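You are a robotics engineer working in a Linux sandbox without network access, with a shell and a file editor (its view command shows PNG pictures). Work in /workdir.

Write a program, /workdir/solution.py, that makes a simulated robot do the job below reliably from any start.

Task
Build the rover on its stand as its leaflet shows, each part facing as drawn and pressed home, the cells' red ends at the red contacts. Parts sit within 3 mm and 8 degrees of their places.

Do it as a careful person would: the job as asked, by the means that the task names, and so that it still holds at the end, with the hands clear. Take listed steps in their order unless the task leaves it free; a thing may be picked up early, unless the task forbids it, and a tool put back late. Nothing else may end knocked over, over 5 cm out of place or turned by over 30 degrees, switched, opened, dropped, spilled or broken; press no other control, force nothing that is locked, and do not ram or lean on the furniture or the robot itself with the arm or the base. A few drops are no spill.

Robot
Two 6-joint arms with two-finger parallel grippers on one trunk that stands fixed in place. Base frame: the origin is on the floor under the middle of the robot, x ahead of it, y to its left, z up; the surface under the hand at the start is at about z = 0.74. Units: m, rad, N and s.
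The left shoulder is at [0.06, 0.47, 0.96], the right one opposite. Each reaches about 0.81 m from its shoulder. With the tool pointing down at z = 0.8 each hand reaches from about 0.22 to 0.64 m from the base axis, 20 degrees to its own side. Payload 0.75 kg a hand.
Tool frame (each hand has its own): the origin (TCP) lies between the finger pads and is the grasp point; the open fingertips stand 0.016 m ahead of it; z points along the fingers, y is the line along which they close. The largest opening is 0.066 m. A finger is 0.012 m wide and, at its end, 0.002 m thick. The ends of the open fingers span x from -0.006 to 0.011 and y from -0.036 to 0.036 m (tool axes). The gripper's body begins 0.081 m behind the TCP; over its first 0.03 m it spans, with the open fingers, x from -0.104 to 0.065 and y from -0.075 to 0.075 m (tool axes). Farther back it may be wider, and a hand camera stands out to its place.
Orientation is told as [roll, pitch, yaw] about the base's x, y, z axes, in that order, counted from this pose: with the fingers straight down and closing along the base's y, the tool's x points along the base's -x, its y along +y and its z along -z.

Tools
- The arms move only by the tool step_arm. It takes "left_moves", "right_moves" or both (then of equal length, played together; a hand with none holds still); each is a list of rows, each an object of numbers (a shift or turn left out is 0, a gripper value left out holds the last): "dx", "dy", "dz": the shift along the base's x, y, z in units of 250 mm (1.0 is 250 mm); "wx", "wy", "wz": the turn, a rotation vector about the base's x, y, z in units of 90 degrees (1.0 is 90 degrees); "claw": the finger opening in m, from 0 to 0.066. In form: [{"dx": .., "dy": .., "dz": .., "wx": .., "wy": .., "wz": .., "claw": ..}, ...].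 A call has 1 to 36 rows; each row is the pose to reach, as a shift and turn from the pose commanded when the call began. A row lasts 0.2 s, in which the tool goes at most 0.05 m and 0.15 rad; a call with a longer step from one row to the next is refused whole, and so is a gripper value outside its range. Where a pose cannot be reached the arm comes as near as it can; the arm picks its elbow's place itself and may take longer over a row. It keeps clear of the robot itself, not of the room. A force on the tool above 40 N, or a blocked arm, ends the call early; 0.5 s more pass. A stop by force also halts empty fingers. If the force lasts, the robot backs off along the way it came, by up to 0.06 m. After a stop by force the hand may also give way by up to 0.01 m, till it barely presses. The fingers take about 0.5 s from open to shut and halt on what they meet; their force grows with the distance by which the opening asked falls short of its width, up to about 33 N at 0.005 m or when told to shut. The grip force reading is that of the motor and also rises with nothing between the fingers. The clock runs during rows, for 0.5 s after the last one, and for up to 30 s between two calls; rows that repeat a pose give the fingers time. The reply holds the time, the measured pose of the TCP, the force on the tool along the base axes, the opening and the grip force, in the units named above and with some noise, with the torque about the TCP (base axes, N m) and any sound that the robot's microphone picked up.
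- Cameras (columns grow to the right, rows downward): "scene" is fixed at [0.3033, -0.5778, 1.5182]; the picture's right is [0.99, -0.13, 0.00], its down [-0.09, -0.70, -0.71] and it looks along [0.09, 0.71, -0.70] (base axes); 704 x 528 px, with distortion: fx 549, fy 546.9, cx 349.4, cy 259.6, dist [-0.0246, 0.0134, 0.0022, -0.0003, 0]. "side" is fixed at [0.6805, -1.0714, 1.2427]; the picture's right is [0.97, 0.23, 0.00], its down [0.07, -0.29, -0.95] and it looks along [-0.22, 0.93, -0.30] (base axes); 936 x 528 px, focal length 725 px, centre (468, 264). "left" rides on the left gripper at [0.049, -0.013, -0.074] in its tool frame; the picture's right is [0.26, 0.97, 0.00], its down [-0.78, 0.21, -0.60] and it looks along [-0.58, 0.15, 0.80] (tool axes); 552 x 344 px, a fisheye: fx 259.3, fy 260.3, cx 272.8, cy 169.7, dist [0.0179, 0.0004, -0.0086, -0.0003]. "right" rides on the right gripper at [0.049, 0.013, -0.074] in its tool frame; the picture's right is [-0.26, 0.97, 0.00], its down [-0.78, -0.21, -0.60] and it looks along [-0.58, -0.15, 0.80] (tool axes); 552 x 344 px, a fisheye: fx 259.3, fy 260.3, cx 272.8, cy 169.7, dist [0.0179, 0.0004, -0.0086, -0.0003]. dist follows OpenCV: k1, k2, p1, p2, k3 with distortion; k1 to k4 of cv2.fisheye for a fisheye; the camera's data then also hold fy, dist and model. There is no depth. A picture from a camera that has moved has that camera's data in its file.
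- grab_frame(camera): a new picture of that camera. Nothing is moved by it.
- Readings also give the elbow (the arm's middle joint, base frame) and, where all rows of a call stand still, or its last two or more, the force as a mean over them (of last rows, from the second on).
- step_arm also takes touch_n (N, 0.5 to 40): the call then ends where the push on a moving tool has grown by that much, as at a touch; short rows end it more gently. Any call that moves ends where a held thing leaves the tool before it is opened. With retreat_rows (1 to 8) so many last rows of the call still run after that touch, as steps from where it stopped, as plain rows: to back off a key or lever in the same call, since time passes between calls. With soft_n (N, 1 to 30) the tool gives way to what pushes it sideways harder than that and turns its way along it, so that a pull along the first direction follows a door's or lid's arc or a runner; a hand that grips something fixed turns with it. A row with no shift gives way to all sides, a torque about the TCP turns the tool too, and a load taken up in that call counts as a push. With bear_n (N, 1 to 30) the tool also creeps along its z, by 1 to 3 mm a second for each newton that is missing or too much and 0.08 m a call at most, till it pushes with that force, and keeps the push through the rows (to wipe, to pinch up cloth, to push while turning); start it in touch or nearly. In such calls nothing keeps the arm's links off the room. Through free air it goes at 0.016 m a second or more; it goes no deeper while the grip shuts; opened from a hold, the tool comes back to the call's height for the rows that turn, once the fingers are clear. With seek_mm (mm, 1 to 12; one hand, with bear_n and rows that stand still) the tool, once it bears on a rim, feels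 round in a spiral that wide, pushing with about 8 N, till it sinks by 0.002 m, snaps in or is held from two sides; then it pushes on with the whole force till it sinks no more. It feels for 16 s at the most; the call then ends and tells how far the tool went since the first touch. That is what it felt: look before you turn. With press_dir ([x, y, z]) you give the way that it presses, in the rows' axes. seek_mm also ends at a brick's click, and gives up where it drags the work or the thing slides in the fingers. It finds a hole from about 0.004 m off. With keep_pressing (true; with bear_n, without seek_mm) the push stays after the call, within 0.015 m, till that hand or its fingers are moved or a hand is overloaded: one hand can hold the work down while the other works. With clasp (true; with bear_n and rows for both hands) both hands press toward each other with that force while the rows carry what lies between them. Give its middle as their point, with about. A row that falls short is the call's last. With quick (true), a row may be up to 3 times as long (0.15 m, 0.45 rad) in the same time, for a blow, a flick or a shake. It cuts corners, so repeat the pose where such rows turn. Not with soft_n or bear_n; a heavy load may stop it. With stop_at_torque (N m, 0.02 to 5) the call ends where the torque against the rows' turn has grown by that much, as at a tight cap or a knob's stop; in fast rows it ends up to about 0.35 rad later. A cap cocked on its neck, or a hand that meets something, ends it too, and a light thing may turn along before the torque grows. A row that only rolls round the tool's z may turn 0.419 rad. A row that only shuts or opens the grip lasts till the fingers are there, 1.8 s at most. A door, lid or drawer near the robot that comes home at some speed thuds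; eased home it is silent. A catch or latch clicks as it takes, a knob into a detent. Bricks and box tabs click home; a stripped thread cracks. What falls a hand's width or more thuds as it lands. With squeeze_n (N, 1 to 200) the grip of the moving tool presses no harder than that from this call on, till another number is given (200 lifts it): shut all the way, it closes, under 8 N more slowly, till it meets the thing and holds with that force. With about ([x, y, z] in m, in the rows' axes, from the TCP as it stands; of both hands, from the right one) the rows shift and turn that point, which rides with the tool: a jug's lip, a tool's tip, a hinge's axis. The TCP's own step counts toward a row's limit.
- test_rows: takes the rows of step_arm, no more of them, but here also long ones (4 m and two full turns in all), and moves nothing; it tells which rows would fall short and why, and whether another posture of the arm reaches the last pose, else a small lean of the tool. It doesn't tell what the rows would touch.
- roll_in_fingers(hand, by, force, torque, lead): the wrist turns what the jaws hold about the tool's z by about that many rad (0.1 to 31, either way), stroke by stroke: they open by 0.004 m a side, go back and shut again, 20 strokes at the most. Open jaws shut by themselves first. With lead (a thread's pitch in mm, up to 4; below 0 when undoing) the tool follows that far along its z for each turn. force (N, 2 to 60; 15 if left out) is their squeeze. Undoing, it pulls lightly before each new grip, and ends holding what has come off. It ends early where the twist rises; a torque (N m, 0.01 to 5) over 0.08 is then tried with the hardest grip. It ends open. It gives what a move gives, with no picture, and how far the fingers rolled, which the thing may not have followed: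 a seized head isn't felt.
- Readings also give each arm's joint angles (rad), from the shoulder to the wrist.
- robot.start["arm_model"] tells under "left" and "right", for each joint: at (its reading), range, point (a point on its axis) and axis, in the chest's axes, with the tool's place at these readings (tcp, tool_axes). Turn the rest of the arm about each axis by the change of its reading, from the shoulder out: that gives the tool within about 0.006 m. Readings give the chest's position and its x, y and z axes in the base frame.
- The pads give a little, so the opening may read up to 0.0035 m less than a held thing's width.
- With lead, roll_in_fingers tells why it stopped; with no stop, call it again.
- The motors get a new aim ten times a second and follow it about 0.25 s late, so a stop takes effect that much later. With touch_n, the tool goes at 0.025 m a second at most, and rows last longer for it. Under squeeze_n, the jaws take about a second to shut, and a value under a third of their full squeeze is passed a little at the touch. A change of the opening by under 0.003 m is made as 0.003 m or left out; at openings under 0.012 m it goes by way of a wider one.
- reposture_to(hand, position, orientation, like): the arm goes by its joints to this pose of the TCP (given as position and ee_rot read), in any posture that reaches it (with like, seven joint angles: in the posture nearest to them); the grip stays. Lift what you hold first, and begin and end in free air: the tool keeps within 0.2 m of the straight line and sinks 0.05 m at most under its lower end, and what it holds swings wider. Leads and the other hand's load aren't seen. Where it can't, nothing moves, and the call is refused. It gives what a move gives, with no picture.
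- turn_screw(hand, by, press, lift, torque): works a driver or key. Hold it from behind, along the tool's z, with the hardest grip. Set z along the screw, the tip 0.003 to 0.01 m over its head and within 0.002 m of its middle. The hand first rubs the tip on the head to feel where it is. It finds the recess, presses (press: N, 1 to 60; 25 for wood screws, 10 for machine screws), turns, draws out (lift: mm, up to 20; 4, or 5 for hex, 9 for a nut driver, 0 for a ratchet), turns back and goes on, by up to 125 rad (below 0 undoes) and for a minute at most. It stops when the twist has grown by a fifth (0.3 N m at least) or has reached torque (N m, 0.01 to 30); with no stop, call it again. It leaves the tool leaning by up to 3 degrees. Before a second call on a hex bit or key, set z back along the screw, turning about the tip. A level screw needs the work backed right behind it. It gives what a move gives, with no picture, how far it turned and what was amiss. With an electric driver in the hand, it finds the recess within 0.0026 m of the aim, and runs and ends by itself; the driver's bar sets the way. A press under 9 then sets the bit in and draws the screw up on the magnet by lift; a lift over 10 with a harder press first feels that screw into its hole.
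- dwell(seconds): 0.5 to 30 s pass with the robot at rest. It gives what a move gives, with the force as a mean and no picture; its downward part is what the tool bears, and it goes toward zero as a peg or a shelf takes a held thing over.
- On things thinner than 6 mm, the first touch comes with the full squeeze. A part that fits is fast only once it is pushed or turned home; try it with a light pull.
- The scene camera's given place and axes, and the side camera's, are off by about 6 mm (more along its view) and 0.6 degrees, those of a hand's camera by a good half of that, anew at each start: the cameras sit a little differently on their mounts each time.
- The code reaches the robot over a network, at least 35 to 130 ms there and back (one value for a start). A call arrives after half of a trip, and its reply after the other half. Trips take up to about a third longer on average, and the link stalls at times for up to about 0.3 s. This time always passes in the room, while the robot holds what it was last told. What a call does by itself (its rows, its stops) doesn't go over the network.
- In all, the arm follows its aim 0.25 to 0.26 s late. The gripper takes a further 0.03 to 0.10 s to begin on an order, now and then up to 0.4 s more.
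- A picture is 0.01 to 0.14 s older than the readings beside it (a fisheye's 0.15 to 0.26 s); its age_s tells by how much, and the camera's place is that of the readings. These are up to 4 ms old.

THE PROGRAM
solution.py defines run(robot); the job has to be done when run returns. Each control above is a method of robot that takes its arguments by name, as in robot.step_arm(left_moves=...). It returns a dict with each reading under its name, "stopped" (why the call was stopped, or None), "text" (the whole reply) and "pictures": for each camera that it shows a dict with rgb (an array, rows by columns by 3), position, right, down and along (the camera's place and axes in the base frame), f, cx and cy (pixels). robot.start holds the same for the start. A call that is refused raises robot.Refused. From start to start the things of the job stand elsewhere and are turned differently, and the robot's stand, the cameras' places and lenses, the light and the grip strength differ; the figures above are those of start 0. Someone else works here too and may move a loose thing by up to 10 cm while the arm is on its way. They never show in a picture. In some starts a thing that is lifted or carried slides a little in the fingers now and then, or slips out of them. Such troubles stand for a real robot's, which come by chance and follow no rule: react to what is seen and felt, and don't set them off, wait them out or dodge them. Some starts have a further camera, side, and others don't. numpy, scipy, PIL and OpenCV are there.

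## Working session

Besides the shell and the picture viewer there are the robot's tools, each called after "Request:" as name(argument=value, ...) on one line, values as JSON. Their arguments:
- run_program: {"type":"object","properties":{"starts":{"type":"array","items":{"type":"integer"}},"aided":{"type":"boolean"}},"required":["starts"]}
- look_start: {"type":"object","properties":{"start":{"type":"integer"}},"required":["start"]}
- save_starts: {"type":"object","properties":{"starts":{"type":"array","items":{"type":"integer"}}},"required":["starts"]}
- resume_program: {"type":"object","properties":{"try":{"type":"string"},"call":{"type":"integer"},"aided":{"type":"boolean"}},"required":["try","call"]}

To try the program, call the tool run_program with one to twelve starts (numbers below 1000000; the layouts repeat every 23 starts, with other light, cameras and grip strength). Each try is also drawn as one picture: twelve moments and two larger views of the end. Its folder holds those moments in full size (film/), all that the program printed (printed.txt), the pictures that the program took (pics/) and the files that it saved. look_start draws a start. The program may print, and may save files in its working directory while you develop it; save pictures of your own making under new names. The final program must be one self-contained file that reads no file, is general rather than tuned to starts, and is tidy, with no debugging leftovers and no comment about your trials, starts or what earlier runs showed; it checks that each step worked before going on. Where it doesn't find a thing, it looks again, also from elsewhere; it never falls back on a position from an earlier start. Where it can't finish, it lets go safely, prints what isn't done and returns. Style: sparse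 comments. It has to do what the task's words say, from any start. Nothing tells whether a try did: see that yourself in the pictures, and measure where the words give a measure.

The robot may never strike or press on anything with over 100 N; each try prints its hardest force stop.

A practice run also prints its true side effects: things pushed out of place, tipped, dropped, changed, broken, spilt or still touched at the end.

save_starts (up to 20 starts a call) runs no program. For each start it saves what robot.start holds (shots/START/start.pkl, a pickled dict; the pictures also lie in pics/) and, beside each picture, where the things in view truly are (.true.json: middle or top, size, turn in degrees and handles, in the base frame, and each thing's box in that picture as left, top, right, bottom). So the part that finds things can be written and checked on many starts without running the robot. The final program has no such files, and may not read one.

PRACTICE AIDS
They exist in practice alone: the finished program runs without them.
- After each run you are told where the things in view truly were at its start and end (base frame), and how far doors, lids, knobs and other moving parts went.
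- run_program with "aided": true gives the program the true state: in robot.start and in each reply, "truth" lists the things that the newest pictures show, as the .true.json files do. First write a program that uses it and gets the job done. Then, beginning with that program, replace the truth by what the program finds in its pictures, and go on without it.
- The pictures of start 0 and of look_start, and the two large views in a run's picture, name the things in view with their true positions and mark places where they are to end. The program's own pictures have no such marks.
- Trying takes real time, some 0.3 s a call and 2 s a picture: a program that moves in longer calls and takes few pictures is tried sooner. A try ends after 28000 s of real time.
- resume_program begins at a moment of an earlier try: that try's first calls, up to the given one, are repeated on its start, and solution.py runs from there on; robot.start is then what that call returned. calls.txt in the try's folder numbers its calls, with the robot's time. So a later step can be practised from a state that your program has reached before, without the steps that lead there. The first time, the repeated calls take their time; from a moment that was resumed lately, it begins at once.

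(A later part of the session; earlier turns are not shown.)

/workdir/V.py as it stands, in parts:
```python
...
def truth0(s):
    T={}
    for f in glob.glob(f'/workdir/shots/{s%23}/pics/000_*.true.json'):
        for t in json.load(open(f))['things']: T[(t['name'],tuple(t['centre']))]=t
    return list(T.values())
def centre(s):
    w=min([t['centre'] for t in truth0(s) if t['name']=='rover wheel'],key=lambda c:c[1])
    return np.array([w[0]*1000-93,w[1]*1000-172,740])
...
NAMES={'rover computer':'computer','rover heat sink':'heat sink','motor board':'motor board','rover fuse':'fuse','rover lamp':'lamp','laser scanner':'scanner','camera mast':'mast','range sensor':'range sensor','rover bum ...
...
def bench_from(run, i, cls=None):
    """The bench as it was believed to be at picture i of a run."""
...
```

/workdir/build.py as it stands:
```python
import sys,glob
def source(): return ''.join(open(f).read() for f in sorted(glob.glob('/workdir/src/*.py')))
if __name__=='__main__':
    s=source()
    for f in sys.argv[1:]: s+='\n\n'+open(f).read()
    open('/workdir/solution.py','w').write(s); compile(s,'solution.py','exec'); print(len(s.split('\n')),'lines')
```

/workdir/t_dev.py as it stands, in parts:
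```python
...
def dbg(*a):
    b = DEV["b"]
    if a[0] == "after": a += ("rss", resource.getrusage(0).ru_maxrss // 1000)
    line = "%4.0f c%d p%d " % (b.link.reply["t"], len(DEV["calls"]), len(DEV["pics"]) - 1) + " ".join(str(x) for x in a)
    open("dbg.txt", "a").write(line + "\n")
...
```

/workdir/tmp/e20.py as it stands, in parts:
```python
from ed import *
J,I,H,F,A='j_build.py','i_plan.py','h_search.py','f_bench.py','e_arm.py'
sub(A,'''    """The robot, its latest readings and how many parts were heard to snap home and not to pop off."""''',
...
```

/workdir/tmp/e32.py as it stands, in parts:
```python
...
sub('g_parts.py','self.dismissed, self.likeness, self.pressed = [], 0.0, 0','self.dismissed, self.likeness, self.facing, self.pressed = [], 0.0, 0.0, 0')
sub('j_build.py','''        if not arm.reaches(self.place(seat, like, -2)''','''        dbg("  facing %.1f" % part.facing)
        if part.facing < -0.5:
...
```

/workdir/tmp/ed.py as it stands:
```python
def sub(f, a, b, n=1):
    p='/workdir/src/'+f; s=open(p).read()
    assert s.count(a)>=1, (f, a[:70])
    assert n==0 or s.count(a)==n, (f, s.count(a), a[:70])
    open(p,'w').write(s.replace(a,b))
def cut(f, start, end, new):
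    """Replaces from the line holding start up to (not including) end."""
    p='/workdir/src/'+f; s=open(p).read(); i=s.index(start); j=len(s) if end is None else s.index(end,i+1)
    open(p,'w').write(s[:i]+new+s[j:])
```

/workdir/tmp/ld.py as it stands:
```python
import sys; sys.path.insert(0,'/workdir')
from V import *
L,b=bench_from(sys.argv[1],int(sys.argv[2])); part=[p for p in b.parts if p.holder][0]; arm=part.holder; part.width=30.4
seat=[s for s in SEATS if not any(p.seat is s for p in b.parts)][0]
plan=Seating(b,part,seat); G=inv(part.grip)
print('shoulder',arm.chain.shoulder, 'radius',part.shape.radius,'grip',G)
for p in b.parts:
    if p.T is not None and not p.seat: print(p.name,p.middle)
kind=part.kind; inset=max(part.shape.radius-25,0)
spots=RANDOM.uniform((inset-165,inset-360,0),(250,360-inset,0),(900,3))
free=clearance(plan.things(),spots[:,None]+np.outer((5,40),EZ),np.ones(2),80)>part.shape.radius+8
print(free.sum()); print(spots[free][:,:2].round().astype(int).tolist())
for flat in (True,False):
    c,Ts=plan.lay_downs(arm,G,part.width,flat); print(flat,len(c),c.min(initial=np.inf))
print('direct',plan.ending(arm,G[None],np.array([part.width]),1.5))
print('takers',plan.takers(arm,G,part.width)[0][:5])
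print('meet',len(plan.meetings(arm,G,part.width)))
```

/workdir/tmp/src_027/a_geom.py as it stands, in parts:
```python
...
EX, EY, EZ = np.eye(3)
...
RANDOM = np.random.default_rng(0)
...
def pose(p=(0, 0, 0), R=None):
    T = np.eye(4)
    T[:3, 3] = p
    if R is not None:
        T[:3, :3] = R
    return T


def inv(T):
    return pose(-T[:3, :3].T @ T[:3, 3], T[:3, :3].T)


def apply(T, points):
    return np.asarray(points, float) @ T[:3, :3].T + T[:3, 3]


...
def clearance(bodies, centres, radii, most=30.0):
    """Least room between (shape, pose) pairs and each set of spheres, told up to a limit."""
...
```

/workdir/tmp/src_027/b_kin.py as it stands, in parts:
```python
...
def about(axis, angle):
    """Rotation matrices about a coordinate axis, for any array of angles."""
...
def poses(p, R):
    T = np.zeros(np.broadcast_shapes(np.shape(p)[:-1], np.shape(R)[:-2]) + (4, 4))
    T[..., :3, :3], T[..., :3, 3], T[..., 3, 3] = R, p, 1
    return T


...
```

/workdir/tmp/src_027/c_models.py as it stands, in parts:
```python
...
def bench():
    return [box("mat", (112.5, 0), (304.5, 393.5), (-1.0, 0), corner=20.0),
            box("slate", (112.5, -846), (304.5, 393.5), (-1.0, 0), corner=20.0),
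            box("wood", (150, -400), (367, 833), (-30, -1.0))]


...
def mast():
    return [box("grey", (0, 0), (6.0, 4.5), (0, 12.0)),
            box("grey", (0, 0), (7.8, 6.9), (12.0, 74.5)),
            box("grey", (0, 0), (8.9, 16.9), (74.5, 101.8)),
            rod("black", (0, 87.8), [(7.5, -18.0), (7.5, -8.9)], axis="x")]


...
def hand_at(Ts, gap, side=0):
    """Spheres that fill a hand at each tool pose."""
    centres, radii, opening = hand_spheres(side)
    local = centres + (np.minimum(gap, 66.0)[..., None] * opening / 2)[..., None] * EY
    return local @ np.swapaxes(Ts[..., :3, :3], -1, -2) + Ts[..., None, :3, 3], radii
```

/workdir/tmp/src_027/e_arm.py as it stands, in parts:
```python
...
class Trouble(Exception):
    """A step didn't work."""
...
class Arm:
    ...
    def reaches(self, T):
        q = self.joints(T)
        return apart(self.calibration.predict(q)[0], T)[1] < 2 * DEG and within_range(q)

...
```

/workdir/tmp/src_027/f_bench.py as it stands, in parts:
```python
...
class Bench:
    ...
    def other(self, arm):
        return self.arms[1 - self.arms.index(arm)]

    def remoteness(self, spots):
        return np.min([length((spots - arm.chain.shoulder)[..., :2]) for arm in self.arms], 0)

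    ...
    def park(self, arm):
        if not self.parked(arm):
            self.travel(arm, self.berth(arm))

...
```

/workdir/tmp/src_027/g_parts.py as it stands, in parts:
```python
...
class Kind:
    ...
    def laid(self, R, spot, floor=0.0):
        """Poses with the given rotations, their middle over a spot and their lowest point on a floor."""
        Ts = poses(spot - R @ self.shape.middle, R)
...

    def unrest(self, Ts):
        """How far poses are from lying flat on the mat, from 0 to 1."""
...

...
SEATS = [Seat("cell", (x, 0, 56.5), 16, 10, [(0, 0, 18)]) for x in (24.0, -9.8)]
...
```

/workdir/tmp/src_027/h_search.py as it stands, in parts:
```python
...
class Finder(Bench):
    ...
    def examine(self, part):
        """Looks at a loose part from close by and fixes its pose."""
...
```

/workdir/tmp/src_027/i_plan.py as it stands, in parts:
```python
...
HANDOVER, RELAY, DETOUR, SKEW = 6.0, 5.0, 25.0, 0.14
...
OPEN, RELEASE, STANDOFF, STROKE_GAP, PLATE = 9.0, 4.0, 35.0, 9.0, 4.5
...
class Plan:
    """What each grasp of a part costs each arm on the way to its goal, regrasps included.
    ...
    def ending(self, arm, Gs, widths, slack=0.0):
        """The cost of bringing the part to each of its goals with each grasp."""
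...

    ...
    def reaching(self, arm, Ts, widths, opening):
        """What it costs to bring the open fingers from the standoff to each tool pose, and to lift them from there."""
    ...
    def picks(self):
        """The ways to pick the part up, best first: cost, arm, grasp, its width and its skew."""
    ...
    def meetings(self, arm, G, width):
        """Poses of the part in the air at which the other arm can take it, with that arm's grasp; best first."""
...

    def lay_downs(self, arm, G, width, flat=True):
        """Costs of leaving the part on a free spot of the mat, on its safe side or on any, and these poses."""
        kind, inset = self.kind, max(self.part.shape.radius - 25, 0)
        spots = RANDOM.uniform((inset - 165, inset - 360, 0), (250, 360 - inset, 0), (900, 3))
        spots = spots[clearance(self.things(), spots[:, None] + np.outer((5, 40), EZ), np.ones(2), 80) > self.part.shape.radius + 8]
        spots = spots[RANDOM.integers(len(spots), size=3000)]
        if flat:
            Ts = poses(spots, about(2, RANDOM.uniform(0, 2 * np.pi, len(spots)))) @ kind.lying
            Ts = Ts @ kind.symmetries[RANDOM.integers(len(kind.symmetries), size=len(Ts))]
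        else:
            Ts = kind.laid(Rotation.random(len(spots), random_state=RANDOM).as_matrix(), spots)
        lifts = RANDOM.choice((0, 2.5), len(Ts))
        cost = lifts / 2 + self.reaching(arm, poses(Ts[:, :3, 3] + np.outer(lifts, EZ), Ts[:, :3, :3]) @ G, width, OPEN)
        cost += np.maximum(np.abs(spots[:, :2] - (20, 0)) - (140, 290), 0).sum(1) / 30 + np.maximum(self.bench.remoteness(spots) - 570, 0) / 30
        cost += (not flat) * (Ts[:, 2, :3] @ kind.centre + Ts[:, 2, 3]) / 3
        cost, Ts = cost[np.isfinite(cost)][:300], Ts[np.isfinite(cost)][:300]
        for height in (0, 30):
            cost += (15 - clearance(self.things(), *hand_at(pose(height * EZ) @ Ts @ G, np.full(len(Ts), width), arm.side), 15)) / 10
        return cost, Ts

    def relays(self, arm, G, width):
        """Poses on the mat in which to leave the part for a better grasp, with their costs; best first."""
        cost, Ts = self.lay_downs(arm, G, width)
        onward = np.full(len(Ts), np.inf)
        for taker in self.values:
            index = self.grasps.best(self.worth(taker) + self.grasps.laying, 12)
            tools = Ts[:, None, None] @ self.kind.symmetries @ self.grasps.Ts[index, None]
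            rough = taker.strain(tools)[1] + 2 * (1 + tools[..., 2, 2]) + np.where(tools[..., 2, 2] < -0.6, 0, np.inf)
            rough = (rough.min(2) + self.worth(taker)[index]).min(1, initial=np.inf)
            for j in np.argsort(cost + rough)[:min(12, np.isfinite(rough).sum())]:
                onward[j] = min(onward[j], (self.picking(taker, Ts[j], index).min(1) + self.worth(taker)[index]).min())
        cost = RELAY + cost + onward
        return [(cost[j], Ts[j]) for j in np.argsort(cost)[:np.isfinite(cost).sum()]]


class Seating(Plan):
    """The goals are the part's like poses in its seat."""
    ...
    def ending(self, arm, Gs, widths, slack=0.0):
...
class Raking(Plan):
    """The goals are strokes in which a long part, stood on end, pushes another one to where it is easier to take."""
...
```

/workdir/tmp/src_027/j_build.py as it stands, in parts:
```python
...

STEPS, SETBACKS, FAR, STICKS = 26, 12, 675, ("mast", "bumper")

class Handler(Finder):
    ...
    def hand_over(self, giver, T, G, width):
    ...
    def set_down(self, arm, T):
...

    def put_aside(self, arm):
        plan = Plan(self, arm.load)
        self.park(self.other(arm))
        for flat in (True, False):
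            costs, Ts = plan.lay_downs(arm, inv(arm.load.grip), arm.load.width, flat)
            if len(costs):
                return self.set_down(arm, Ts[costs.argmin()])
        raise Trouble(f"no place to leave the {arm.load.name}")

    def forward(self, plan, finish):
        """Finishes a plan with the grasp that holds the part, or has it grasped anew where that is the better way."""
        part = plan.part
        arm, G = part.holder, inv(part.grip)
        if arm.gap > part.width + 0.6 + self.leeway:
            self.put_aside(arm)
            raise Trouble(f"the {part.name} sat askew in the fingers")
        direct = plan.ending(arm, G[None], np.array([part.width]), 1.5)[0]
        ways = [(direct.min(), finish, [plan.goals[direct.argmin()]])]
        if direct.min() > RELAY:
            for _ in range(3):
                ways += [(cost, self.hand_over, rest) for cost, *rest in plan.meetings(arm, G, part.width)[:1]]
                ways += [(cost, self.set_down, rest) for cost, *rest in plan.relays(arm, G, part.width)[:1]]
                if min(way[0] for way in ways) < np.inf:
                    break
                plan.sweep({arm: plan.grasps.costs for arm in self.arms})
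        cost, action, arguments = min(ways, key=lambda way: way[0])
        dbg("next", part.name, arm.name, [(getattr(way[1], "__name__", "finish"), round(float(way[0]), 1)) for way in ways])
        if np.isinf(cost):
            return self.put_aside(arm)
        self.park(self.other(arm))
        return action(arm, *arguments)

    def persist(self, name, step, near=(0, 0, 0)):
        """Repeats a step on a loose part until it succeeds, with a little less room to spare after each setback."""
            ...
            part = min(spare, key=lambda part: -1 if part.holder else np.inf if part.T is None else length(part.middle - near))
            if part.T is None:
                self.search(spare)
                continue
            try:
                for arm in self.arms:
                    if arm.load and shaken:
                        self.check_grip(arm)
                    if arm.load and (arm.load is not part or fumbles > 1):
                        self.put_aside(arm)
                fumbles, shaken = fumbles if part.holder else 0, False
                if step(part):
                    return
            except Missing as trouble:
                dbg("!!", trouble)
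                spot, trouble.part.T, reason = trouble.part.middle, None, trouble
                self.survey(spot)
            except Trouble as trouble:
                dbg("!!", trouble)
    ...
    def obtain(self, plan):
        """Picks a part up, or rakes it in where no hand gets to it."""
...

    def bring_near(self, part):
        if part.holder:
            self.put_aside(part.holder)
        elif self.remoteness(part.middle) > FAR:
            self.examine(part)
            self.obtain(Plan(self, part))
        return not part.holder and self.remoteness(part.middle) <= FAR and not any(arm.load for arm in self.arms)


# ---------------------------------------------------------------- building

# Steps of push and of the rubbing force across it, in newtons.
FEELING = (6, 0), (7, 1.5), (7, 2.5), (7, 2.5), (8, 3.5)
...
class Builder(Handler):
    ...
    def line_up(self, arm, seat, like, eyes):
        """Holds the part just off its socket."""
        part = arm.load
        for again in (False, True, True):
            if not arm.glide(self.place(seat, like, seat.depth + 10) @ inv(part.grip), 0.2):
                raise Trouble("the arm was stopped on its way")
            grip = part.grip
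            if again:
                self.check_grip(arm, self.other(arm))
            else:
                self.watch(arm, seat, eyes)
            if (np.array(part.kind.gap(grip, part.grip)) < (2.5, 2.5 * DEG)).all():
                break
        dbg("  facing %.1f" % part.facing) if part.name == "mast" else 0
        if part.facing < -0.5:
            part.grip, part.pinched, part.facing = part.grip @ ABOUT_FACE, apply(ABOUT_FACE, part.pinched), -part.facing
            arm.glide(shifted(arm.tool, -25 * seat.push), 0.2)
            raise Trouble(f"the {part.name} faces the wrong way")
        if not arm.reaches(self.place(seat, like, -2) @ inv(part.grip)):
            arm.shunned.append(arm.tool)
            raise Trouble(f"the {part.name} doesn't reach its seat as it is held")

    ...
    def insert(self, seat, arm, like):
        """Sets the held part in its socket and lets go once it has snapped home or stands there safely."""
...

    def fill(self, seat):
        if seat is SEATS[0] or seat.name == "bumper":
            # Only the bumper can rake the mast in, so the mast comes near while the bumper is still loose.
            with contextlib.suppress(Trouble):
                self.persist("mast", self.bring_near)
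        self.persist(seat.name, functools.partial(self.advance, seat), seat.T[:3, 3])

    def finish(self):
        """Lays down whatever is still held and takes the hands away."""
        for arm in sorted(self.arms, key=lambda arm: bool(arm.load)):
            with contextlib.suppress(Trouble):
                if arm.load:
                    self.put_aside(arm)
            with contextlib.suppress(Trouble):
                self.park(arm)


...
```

```bash
cd /workdir; sed -n 80,140p V.py; cat > tmp/rem.py <<'E'
import sys; sys.path.insert(0,'/workdir')
from V import *
for s in range(23):
    c=centre(s); out=[]
    seen=set()
    for t in truth0(s):
        n=NAMES.get(t['name'])
        if n and n not in('wheel','cell'):
            p=np.array(t['centre'])*1000; r=min(np.hypot(p[0]-60,p[1]-y) for y in(470,-470))
            if r>615: out.append('%s %d (%d,%d)'%(n,r,*(p-c)[:2]))
    print(s,out)
E
OMP_NUM_THREADS=1 python tmp/rem.py
```

```text
        p.hands=[(finger_shape(round(g) or -2),t) for g,t in zip(e['gap'],e['tool'])]
        bodies=[(CHASSIS,e.get('rover',pose()))]+STATION[1:]+list(zip((LEAFLET,LEAFLET_FOOT),e['easel']))+p.hands
        for n,T,h,grip,seated in e['parts']:
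            if n in but and not seated: continue
            if h: bodies.append((KINDS[n].shape,e['tool'][h=='right']@grip))
            elif T is not None: bodies.append((KINDS[n].shape,T))
        return p.posed(e['scene'] if k is None else e['tool'][k]@e['mount'][k],bodies)
def motors(side): return Chain(side,(60,-470*side,960))
def reply_pose(r,h): return pose(np.array(r[h+'_position'])*1000,Rotation.from_euler('xyz',r[h+'_ee_rot']).as_matrix()@TOOL_DOWN)
ROW=np.array([250,250,250,np.pi/2,np.pi/2,np.pi/2])
def row_step(w): return np.array([w.get(a,0) for a in ('dx','dy','dz','wx','wy','wz')])*ROW
def bench_from(run, i, cls=None):
    """The bench as it was believed to be at picture i of a run."""
    L=Log(run); e=L.pics[i]
    b=(cls or Builder)(FakeRobot(L.n%23),[Part(x.name) for x in SEATS]); b.margin=20; b.easel=list(zip((LEAFLET,LEAFLET_FOOT),e['easel'])); b.rover=e['rover']; b.scene_camera=e['scene']
    for k,(a,d) in enumerate(zip(b.arms,L.D['arms'])):
        a.chain=Chain(2*k-1,d['shoulder'],d['heading']); c=a.calibration=Calibration(a.chain); S=d['sightings']; c.add(*S[0]); c.sightings=list(S[:-1]); c.add(*S[-1]); c.add(*c.sightings.pop()); a.mount=d['mount']
        T=a.motors.forward(e['q'][k]); b.link.reply[a.name+'_position']=T[:3,3]/1000; b.link.reply[a.name+'_ee_rot']=Rotation.from_matrix(T[:3,:3]@TOOL_DOWN).as_euler('xyz'); b.link.reply[a.name+'_finger_gap']=e['gap'][k]/1000
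        a.aim=a.q-a.sag(a.q)
    a=b.arms[0]; R=rot(-a.chain.heading*EZ); origin=pose(a.motors.shoulder-R@a.chain.shoulder,R)
    b.walls.append((Shape([box("blind", (PEDESTAL[0] - 300, 0), (300, 620), (600, PEDESTAL[1]))], 100), inv(origin)))
    for p,s,(n,T,h,grip,seated) in zip(b.parts,SEATS,e['parts']):
        p.T,p.grip,p.seat=T,grip,s if seated else None
        if h: p.holder=b.arms[h=='right']; p.holder.load=p; p.width=p.holder.gap+1; p.likeness=1
    return L,b
def survey_pictures(run):
    """The bench at the first identification and the pictures taken until then, posed by the final calibration."""
    n=int(re.search(r'p(\d+) identify',open(f'/workdir/runs/{run}/dbg.txt').read()).group(1)); L,b=bench_from(run,n); P=[]
    for i,e in enumerate(L.pics[:n+1]):
        p=Picture(dict(e['data'],rgb=cv2.imdecode(e['jpg'],1))); k={'left':0,'right':1}.get(e['cam']); tools=[a.calibration.predict(q)[0] for a,q in zip(b.arms,e['q'])]
        p.hands=[x for g,t in zip(e['gap'],tools) for x in ((finger_shape(round(g) or -2),t),(PALM,t))]
        P.append(p.posed(b.scene_camera if k is None else tools[k]@b.arms[k].mount,b.bodies()+p.hands))
    return L,b,P
def true_middles(L,name): return np.array([t['centre'] for t in truth0(L.n) if NAMES.get(t['name'])==name])*1000-L.c
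0 ['lamp 631 (177,-348)']
1 ['lamp 727 (155,19)', 'mast 693 (180,113)', 'range sensor 660 (214,-211)']
2 ['motor board 701 (167,31)', 'range sensor 628 (136,-175)']
3 ['heat sink 671 (175,147)', 'mast 743 (191,0)', 'range sensor 679 (167,-77)']
4 []
5 ['heat sink 629 (212,303)', 'lamp 645 (197,-258)', 'scanner 673 (157,-123)']
6 []
7 ['lamp 627 (217,-294)', 'mast 654 (229,-225)']
8 ['computer 632 (151,58)', 'range sensor 662 (251,-224)', 'bumper 628 (130,-96)']
9 ['fuse 707 (270,-228)', 'range sensor 714 (154,42)']
10 ['lamp 669 (154,-76)', 'scanner 625 (174,-206)', 'mast 619 (215,-399)']
11 ['lamp 627 (166,-182)']
12 ['lamp 710 (223,-261)', 'range sensor 699 (136,-152)']
13 ['lamp 657 (201,-236)', 'mast 706 (171,28)']
14 ['fuse 680 (191,-116)', 'lamp 699 (167,-42)']
15 ['lamp 681 (162,-167)', 'lamp 636 (204,-353)', 'mast 631 (160,-261)', 'range sensor 658 (169,63)']
16 ['scanner 649 (229,-297)', 'range sensor 648 (167,-137)']
17 ['motor board 722 (279,-259)', 'fuse 636 (132,94)', 'range sensor 633 (199,-299)']
18 ['computer 638 (231,355)', 'motor board 668 (141,51)', 'mast 683 (155,-103)']
19 ['fuse 667 (185,73)', 'lamp 678 (171,-185)', 'mast 673 (134,-17)', 'bumper 663 (218,-312)']
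20 ['motor board 629 (31,134)', 'lamp 639 (234,-283)']
21 []
22 ['heat sink 716 (173,-21)']
```

```bash
cd /workdir/tmp; cat ed.py; python - <<'E'
from ed import *
cut('i_plan.py','    def lay_downs(self','    def relays(self','''    def lay_downs(self, arm, G, width, flat=True):
        """Costs of leaving the part on a free spot of the mat, on its safe side or on any, and these poses."""
        kind, things, heights = self.kind, self.things(), np.outer((4, 40), EZ)
        spots = RANDOM.uniform((-175, -375, 0), (250, 375, 0), (6000, 3))
        spots = spots[clearance(things, spots[:, None] + heights, np.ones(2), 40) > np.median(kind.shape.half) + 6]
        spots = np.resize(spots, (6000, 3))
        if flat:
            Ts = poses(spots, about(2, RANDOM.uniform(0, 2 * np.pi, len(spots)))) @ kind.lying
            Ts = Ts @ kind.symmetries[RANDOM.integers(len(kind.symmetries), size=len(Ts))]
        else:
            Ts = kind.laid(Rotation.random(len(spots), random_state=RANDOM).as_matrix(), spots)
        lifts = RANDOM.choice((0, 2.5), len(Ts))
        cost = lifts / 2 + self.reaching(arm, poses(Ts[:, :3, 3] + np.outer(lifts, EZ), Ts[:, :3, :3]) @ G, width, OPEN)
        cost += np.maximum(np.abs(spots[:, :2] - (20, 0)) - (140, 290), 0).sum(1) / 30
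        cost += (np.maximum(self.bench.remoteness(spots) - 570, 0) / 28) ** 2
        cost += (not flat) * (Ts[:, 2, :3] @ kind.centre + Ts[:, 2, 3]) / 3
        cost, Ts = cost[np.isfinite(cost)][:1500], Ts[np.isfinite(cost)][:1500]
        if not len(Ts):
            return cost, Ts
        shadows = (kind.skin @ Ts[:, :3, :3].transpose(0, 2, 1) + Ts[:, None, :3, 3]) * (1, 1, 0)
        room = np.min([clearance(things, shadows + height, np.ones(len(kind.skin)), 20) for height in heights], 0)
        on_mat = (shadows[..., 0] > -188).all(1) & (np.abs(shadows[..., 1]) < 388).all(1)
        cost += np.where(on_mat & (room > 6), (20 - room) / 6, np.inf)
        for height in (0, 30):
            cost += (15 - clearance(things, *hand_at(pose(height * EZ) @ Ts @ G, np.full(len(Ts), width), arm.side), 15)) / 10
        best = np.argsort(cost)[:min(400, np.isfinite(cost).sum())]
        return cost[best], Ts[best]

''')
cut('j_build.py','    def put_aside(self','    def forward(self','''    def put_aside(self, arm, passing=False):
        """Lays a part down within easy reach; with passing, by way of the other hand where that is better."""
        part = arm.load
        plan, G = Plan(self, part), inv(part.grip)
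        self.park(self.other(arm))
        costs, Ts = plan.lay_downs(arm, G, part.width)
        least = costs.min(initial=DETOUR)
        for cost, *rest in plan.meetings(arm, G, part.width)[:1] if passing and least > HANDOVER else ():
            if cost < least:
                self.hand_over(arm, *rest)
                return self.put_aside(self.other(arm))
        if not len(costs):
            costs, Ts = plan.lay_downs(arm, G, part.width, False)
        dbg("aside", part.name, arm.name, costs[:1], apply(Ts[0], part.shape.middle) if len(Ts) else "BACK")
        if not len(costs) and not arm.reaches(part.T @ G):
            raise Trouble(f"no place to leave the {part.name}")
        self.set_down(arm, Ts[0] if len(costs) else part.T)

''')
sub('j_build.py','''        if arm.gap > part.width + 0.6 + self.leeway:
''','''        if not -4 < arm.gap - part.width < 0.6 + self.leeway:
''')
sub('j_build.py','''            for _ in range(3):
                ways += [(cost, self.hand_over''','''            for regrasps in (1, 2, 3):
                ways += [(cost, self.hand_over''')
sub('j_build.py','''                if min(way[0] for way in ways) < np.inf:
                    break
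''','''                if min(way[0] for way in ways) < (regrasps + 1) * HANDOVER + 2 or regrasps == 3:
                    break
''')
sub('j_build.py','''                    if arm.load and (arm.load is not part or fumbles > 1):
                        self.put_aside(arm)
''','''                    if arm.load and (arm.load is not part or fumbles > 1):
                        self.put_aside(arm, not fumbles)
''')
cut('j_build.py','    def bring_near(self','\n\n# ---------------------------------------------------------------- building','''    def bring_near(self, part):
        """Takes a part one step toward a place within easy reach; True once it lies there."""
        if part.holder:
            self.put_aside(part.holder, self.leeway < 2)
            return True
        if self.remoteness(part.middle) < NEAR:
            return True
        self.examine(part)
        self.obtain(Plan(self, part))
''')
sub('j_build.py','STEPS, SETBACKS, FAR, STICKS = 26, 12, 675, ("mast", "bumper")','STEPS, SETBACKS, NEAR, FAR, STICKS = 26, 12, 648, 675, ("mast", "bumper")')
cut('j_build.py','    def fill(self','    def finish(self','''    def fill(self, seat):
        # What follows the bumper has to come near while the bumper is still loose and can rake it in.
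        for name in ("mast", "range sensor") if seat.name == "bumper" else ("mast",) if seat is SEATS[0] else ():
            with contextlib.suppress(Trouble):
                self.persist(name, self.bring_near)
        self.persist(seat.name, functools.partial(self.advance, seat), seat.T[:3, 3])

''')
sub('j_build.py','''        dbg("  facing %.1f" % part.facing) if part.name == "mast" else 0
        if part.facing < -0.5:
            part.grip, part.pinched''','''        dbg("  facing %.1f" % part.facing) if part.name == "mast" else 0
        if abs(arm.gap - part.width) > 4:
            raise Trouble(f"the {part.name} has turned in the fingers")
        if part.facing < -0.5:
            part.grip, part.pinched''')
E
cd ..; cat t_dev.py | head -120; OMP_NUM_THREADS=1 python tmp/ld.py 027_start96 87 | tail -5
```

```text
def sub(f, a, b, n=1):
    p='/workdir/src/'+f; s=open(p).read()
    assert s.count(a)>=1, (f, a[:70])
    assert n==0 or s.count(a)==n, (f, s.count(a), a[:70])
    open(p,'w').write(s.replace(a,b))
def cut(f, start, end, new):
    """Replaces from the line holding start up to (not including) end."""
    p='/workdir/src/'+f; s=open(p).read(); i=s.index(start); j=len(s) if end is None else s.index(end,i+1)
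    open(p,'w').write(s[:i]+new+s[j:])
import pickle, time, re, traceback, os, resource
np.set_printoptions(precision=1, suppress=True, linewidth=250)
DEV = dict(b=None, lines=[], pics=[], matches=[], calls=[], shots=[], truth={}, failed=[])
def ang(step): return np.array(step) * [1, 1, 1, 57.3, 57.3, 57.3]
def extra(r):
    return " | ".join(l for l in r["text"].split("\n") if not re.match(r"(t|left_[a-z_ ]+|right_[a-z_ ]+|chest [a-z]+|.* joints allow a turn.*|stops so far):", l))[:300]
def dbg(*a):
    b = DEV["b"]
    if a[0] == "after": a += ("rss", resource.getrusage(0).ru_maxrss // 1000)
    line = "%4.0f c%d p%d " % (b.link.reply["t"], len(DEV["calls"]), len(DEV["pics"]) - 1) + " ".join(str(x) for x in a)
    open("dbg.txt", "a").write(line + "\n")
def dbg_match(part, T, found, pictures, outlines, score):
    ims = []
    for picture, outline in zip(pictures, outlines):
        X = apply(found, part.shape.middle); c = picture.project(X)[0]; r = 1.25 * part.shape.radius * picture.focal[0] / length(X - picture.T[:3, 3]) + 12; k = 260 / (2 * r)
        M = np.array([[k, 0, 130 - k * c[0]], [0, k, 130 - k * c[1]]]); im = cv2.warpAffine((255 * (picture.rgb / 255.) ** .65).astype(np.uint8), M, (260, 260), flags=cv2.INTER_CUBIC)
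        for uv, a in list(zip(outline.pixels @ M[:, :2].T + M[:, 2], outline.weights)): cv2.circle(im, tuple((uv * 16).astype(int)), 10, (0, 255, 0) if a > .4 else (255, 0, 255), -1, cv2.LINE_AA, 4)
        text = "p%d %s %.2f w%.2f" % (len(DEV["pics"]) - 1, part.name, score, outline.weights.mean() if len(outline.weights) else 0)
        cv2.putText(im, text, (3, 14), 0, .42, (0, 0, 0), 3); cv2.putText(im, text, (3, 14), 0, .42, (255, 255, 0), 1); ims.append(im)
    os.makedirs("m", exist_ok=True); cv2.imwrite("m/%03d_%03d.jpg" % (len(DEV["pics"]) - 1, len(DEV["matches"])), np.hstack(ims)[..., ::-1])
    DEV["matches"].append(dict(pic=len(DEV["pics"]) - 1, name=part.name, prior=T, found=found, score=score, cam=[p.T for p in pictures], grey=[p.grey for p in pictures], w=[o.weights.mean() if len(o.weights) else 0 for o in outlines]))
def dbg_after(b, arm, part, seat, like):
    pictures = [p for p in (b.look(hand, part) for hand in b.arms) if p.sighted]
    if pictures:
        seen, score = b.match(part, part.T, pictures, 2, 3); goal = b.place(seat, pose())
        dbg("after", part.name, bool(part.seat), len(pictures), "%.2f" % score, apply(seen, part.kind.tip) - apply(goal, part.kind.tip), "%.1f" % (part.kind.gap(seen, goal)[1] / DEG), "w", np.array(DEV["matches"][-1]["w"]) * 10)
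class TimeUp(Exception): pass
_fill = Builder.fill
def _go_on(self, seat):
    try: _fill(self, seat)
    except Trouble as trouble:
        dbg("GAVE UP", seat.name, trouble); DEV["failed"].append(seat.name); self.finish()
        spare = [p for p in self.parts if p.name == seat.name and not p.seat]
        part = min(spare, key=lambda p: -1 if p.holder else np.inf if p.T is None else length(p.middle - seat.T[:3, 3])); part.seat = "abandoned"
        if part.holder: part.holder.grip(66); part.holder.load = part.holder = None; part.T = None
        if part.T is None: part.T = pose((0, 0, -500))
        if seat.name == "computer": raise
Builder.fill = _go_on
def dbg_step(arm, left, aside, turn, way):
    b = DEV["b"]
    open("steps.txt", "a").write("%4.0f c%d %s left %.1f aside %s turn %s push %.1f F %s lag %s\n" % (b.link.reply["t"], len(DEV["calls"]), arm.name, left, aside, turn * 57.3, arm.push(way), arm.force, arm.lag * 1e3))
def dbg_sight(arm, b, T, outline, doubt):
    open("sight.txt", "a").write("%4.0f p%d %s doubt %.1f jolted %d step %s n %.0f w %.2f\n" % (b.link.reply["t"], len(DEV["pics"]) - 1, arm.name, doubt, b.link.jolted, ang(between(b.rover, T)), outline.weights.sum(), outline.weights.mean() if len(outline.weights) else 0))
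class Spy:
    def __init__(s, robot): s.r, s.start, s.Refused = robot, robot.start, robot.Refused
    def step_arm(s, **k):
        r = s.r.step_arm(**k); DEV["calls"].append((k, {a: v for a, v in r.items() if a not in ("pictures", "truth")})); DEV["shots"].append([a.aim for a in DEV["b"].arms])
        if r["t"] > 3600: raise TimeUp()
        if r["stopped"] or re.search("heard|reach|crack|clear|short", extra(r)): dbg("  ~", r["stopped"], extra(r))
        return r
    def grab_frame(s, camera):
        r = s.r.grab_frame(camera=camera); b = DEV["b"]; DEV["calls"].append((camera, None)); d = r["pictures"][camera]
        DEV["pics"].append(dict(cam=camera, data={k: v for k, v in d.items() if k != "rgb"}, jpg=cv2.imencode(".png", d["rgb"])[1], truth=r.get("truth"), q=[a.q for a in b.arms], gap=[a.gap for a in b.arms], tool=[a.tool for a in b.arms],
                                mount=[a.mount for a in b.arms], scene=b.scene_camera, rover=b.rover, easel=[T for _, T in b.easel], parts=[(p.name, p.T, p.holder and p.holder.name, p.grip, bool(p.seat)) for p in b.parts]))
        return r
_run, _init = run, Bench.__init__
def _spy_init(self, robot, parts):
    DEV["b"] = self; _init(self, robot, parts)
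Bench.__init__ = _spy_init
def run(robot):
    t0 = time.process_time()
    try: _run(Spy(robot))
    except Exception: print(traceback.format_exc()[-900:])
    b = DEV["b"]
    print("t %.0f cpu %.0f pics %d calls %d seated %d" % (b.link.reply["t"], time.process_time() - t0, len(DEV["pics"]), len(DEV["calls"]), sum(isinstance(p.seat, Seat) for p in b.parts)), DEV["failed"], "rss", resource.getrusage(0).ru_maxrss // 1000)
    pickle.dump(dict(aims=DEV["shots"], pics=DEV["pics"], matches=DEV["matches"], calls=DEV["calls"], arms=[dict(mount=a.mount, shoulder=a.chain.shoulder, heading=a.chain.heading, sightings=a.calibration.sightings) for a in b.arms]), open("log.pkl", "wb"))
True 281 0.6856112593089129
False 146 3.9526076108592547
direct [[inf]]
takers []
meet 0
```

```bash
cd /workdir; cat > tmp/ld2.py <<'E'
import sys; sys.path.insert(0,'/workdir')
from V import *
for run,pic in (('027_start101',215),('027_start101',201),('027_start96',87),('027_start98',96),('027_start112',225),('027_start112',155)):
    L,b=bench_from(run,pic); part=[p for p in b.parts if p.holder][0]; arm=part.holder
    seat=[s for s in SEATS if s.name==part.name][0]; G=inv(part.grip)
    plan=Plan(b,part); t=time.time(); c,Ts=plan.lay_downs(arm,G,part.width); t=time.time()-t
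    print(run,pic,part.name,arm.name,len(c),c[:3],[apply(T,part.shape.middle).round() for T in Ts[:2]],'%.1fs'%t,'meet',[round(m[0],1) for m in plan.meetings(arm,G,part.width)[:1]])
    plan=Seating(b,part,seat); t=time.time(); print('   direct %.1f'%plan.ending(arm,G[None],np.array([part.width]),1.5).min(),'relay',[(round(c,1),apply(T,part.shape.middle).round()) for c,T in plan.relays(arm,G,part.width)[:1]],'%.1fs'%(time.time()-t))
E
OMP_NUM_THREADS=1 python tmp/ld2.py &
cat > tmp/wh.py <<'E'
import sys; sys.path.insert(0,'/workdir')
from V import *
for run,pic in (('027_start95',163),('027_start101',244)):
    L,b=bench_from(run,pic); mast=[p for p in b.parts if p.name=='mast'][0]
    print(run,mast.middle,b.remoteness(mast.middle))
    w=[p for p in b.parts if p.name=='wheel'][0]
    t=time.time()
    try:
        plan=Raking(b,w,mast); print(len(plan.goals),[(round(c,1),a.name) for c,a,*_ in plan.picks()[:3]],time.time()-t)
    except Trouble as e: print(e)
E
OMP_NUM_THREADS=1 python tmp/wh.py; wait
```

```text
027_start95 [139.7   80.92   9.24] 667.976250058179
49 [(np.float64(25.0), 'left'), (np.float64(25.0), 'left'), (np.float64(25.0), 'left')] 1.0566883087158203
027_start101 [182.85   2.13  13.13] 743.5674084167492
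80 [(np.float64(25.0), 'left'), (np.float64(25.0), 'left'), (np.float64(25.0), 'left')] 0.8224258422851562
027_start101 215 mast left 0 [] [] 0.0s meet [np.float64(7.4)]
   direct 4.4 relay [] 0.0s
027_start101 201 mast left 0 [] [] 0.0s meet [np.float64(7.5)]
   direct 4.2 relay [] 0.0s
027_start96 87 computer left 296 [0.46 0.73 0.77] [array([  9., 291.,   8.]), array([ 13., 228.,   8.])] 0.5s meet [np.float64(15.8)]
   direct inf relay [(np.float64(9.0), array([  8., 252.,   8.]))] 0.6s
027_start98 96 computer left 237 [0.05 0.21 0.22] [array([ -4., 185.,   8.]), array([  2., 131.,   8.])] 0.3s meet [np.float64(15.8)]
   direct inf relay [(np.float64(7.6), array([  4., 124.,   8.]))] 0.4s
027_start112 225 bumper right 0 [] [] 0.0s meet [np.float64(8.8)]
   direct 12.8 relay [] 0.0s
027_start112 155 computer left 201 [1.01 1.25 1.31] [array([ 13., 248.,   8.]), array([  9., 319.,   8.])] 0.4s meet [np.float64(15.4)]
   direct inf relay [(np.float64(10.7), array([-149.,  267.,    8.]))] 0.4s
```

```bash
cd /workdir/tmp; python - <<'E'
from ed import *
sub('i_plan.py','''        if flat:
            Ts = poses(spots, about(2, RANDOM.uniform(0, 2 * np.pi, len(spots)))) @ kind.lying
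            Ts = Ts @ kind.symmetries[RANDOM.integers(len(kind.symmetries), size=len(Ts))]
        else:
            Ts = kind.laid(Rotation.random(len(spots), random_state=RANDOM).as_matrix(), spots)
''','''        R = np.resize(kind.lying[:3, :3] if flat else kind.rests, (len(spots), 3, 3))
        R = about(2, RANDOM.uniform(0, 2 * np.pi, len(R))) @ R @ RANDOM.choice(kind.symmetries, len(R))[:, :3, :3]
        if not flat:
            R[1::3] = Rotation.random(len(R[1::3]), random_state=RANDOM).as_matrix()
        Ts = kind.laid(R, spots)
''')
sub('i_plan.py','''        cost += (not flat) * (Ts[:, 2, :3] @ kind.centre + Ts[:, 2, 3]) / 3
''','''        cost += (not flat) * ((Ts[:, 2, :3] @ kind.centre + Ts[:, 2, 3]) / 3 + 3 * kind.unrest(Ts))
''')
E
cd ..; cat >> tmp/ld2.py <<'E'
    plan=Plan(b,part); c,Ts=plan.lay_downs(arm,G,part.width,False); print('   any',len(c),c[:3],[(apply(T,part.shape.middle).round(),T[2,:3]) for T in Ts[:2]], len(part.kind.rests))
E
OMP_NUM_THREADS=1 python tmp/ld2.py; cat tmp/dd.sh
```

```text
027_start101 215 mast left 0 [] [] 0.0s meet [np.float64(7.4)]
   direct 4.4 relay [] 0.0s
   any 165 [3.76 4.68 4.96] [(array([ -7., 304.,  13.]), array([-1.  ,  0.  ,  0.02])), (array([-141.,  311.,   13.]), array([-1.  ,  0.  ,  0.02]))] 8
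027_start101 201 mast left 0 [] [] 0.0s meet [np.float64(7.4)]
   direct 4.2 relay [] 0.0s
   any 203 [3.42 5.36 6.03] [(array([  6., 296.,  13.]), array([-1.  ,  0.  ,  0.02])), (array([ -4., 207.,  13.]), array([-1.  ,  0.  ,  0.02]))] 8
027_start96 87 computer left 285 [0.49 0.58 1.1 ] [array([ 13., 248.,   8.]), array([  7., 230.,   8.])] 0.4s meet [np.float64(15.8)]
   direct inf relay [(np.float64(9.0), array([ 14., 249.,   8.]))] 0.6s
   any 147 [2.28 2.77 2.87] [(array([ 11., 235.,   8.]), array([0., 0., 1.])), (array([ 15., 227.,   8.]), array([0., 0., 1.]))] 2
027_start98 96 computer left 279 [0.08 0.15 0.49] [array([ -4., 140.,   8.]), array([ -4., 192.,   8.])] 0.3s meet [np.float64(15.7)]
   direct inf relay [(np.float64(7.6), array([  0., 170.,   8.]))] 0.4s
   any 127 [2.19 2.37 2.92] [(array([ -2., 142.,   8.]), array([0., 0., 1.])), (array([ 11., 219.,   8.]), array([0., 0., 1.]))] 2
027_start112 225 bumper right 0 [] [] 0.0s meet [np.float64(8.9)]
   direct 12.8 relay [] 0.0s
   any 135 [4.68 4.89 5.08] [(array([-128., -105.,   10.]), array([0., 0., 1.])), (array([ 172., -288.,   10.]), array([0., 0., 1.]))] 4
027_start112 155 computer left 196 [1.03 1.09 1.16] [array([  7., 296.,   8.]), array([-148.,  290.,    8.])] 0.3s meet [np.float64(15.4)]
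   direct inf relay [(np.float64(11.5), array([-19., 131.,   8.]))] 0.3s
   any 83 [2.62 2.73 2.87] [(array([-150.,  288.,    8.]), array([0., 0., 1.])), (array([-152.,  287.,    8.]), array([0., 0., 1.]))] 2
#!/bin/bash
# dd.sh RUN PIC : dry run into tmp/d_RUN.txt
cd /workdir; OMP_NUM_THREADS=1 timeout 560 python -u tmp/dry.py $1 $2 2>&1 | grep -v "  eyes" | cut -c1-160 > tmp/d_$1.txt
```

```bash
cd /workdir; (tmp/dd.sh 027_start95 17 & tmp/dd.sh 027_start101 19; wait); grep -E "pick|rake|next|aside|!!|GAVE|Error|error|stroke" tmp/d_027_start95.txt | cut -c1-130 | head -70; tail -3 tmp/d_027_start95.txt; echo; grep -E "rake|aside|!!|GAVE|Error|error|stroke|pick (mast|range)" tmp/d_027_start101.txt | cut -c1-130| head -40; tail -3 tmp/d_027_start101.txt
```

```text
AttributeError: type object 'Seen' has no attribute 'T'
    arm = self.observer(np.r_[spot, 10], 290, elevation=elevation, unlike=[p.T[:3, 3] for p in pictures[-1:]])
                                                                           ^^^
AttributeError: type object 'Seen' has no attribute 'T'

  80 rake fuse [ 269.7 -230.5    2.6] [(None, 25.0), ('bumper', 5.5), ('mast', 5.8)]
  98 next bumper right [('stroke', 4.6)]
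 111 stroke bumper right [-91.9 -91.9   0. ] height -4.0
 156 aside bumper left [0.1] [  0.8 171.2   6. ]
 166 !! the fuse can't be reached
 530 rake range sensor [152.7  39.6   7.4] [(None, 25.0), ('bumper', 25.7), ('mast', 17.9)]
 533 pick mast right cost 17.9 (0, 0) 34.0 [-1.   0.  -0.3] [ 0.  0. 93.] sunk -0.4 
 546 next mast right [('stroke', inf), ('set_down', 18.7), ('hand_over', 31.0), ('set_down', 18.9)]
 562 pick mast left cost 12.2 (0, 0) 34.0 [-0.7  0.  -0.7] [ 6.  0. 98.] sunk -1.5 
 577 next mast left [('stroke', 11.1), ('hand_over', 25.6), ('set_down', 17.2)]
 589 stroke mast left [ 33.6 125.6   0. ] height -4.0
 600 rake range sensor [186.3 165.2   7.4] [(None, 25.0), ('mast', 0.0)]
 600 next mast left [('stroke', 6.4), ('set_down', 11.4)]
 607 stroke mast left [  0. 130.   0.] height -4.0
 616 aside mast left [0.] [ 22.7 287.4   9. ]
 712 pick range sensor left cost 13.9 (0, -12) 10.0 [-0.9  0.   0.5] [3.1 0.  3.6] sunk 0.0 
 803 pick mast left cost 7.3 (0, 0) 34.0 [-1.   0.   0.3] [ 0.  0. 93.] sunk -1.5 
1089 pick wheel left cost 1.0 (0, 0) 55.4 [ 0.  -0.9 -0.5] [0. 0. 0.] sunk 0.4 
1106 next wheel left [('finish', 0.4)]
cpu 92.81483459472656 t 1127.4000000000005
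```

```bash
cd /workdir; tmp/dd.sh 027_start95 19; grep -E "rake|aside|!!|GAVE|Error|error|stroke|pick (mast|range)" tmp/d_027_start95.txt | cut -c1-130| head -40; tail -1 tmp/d_027_start95.txt; python build.py t_dev.py; cp -r src tmp/src_028
```

```text
   0 pick mast right cost 6.0 (0, 18) 34.0 [-0.7  0.  -0.7] [ 1.7  0.  79.7] sunk -1.6 
  19 aside mast right [0.2] [-120.2 -294.6    9. ]
 527 pick range sensor right cost 1.0 (0, 0) 45.0 [-0.9  0.   0.5] [ 0.   0.  21.5] sunk -0.0 
 542 aside range sensor right [0.] [-111.9 -104.7    7.4]
 606 pick range sensor right cost 8.3 (0, 0) 10.0 [-1.   0.   0.3] [2.3 0.  4.8] sunk -1.5 
 685 pick mast right cost 7.3 (0, 0) 34.0 [-1.   0.   0.3] [ 0.  0. 93.] sunk -1.4 
cpu 76.18490815162659 t 989.9999999999998
2911 lines
```

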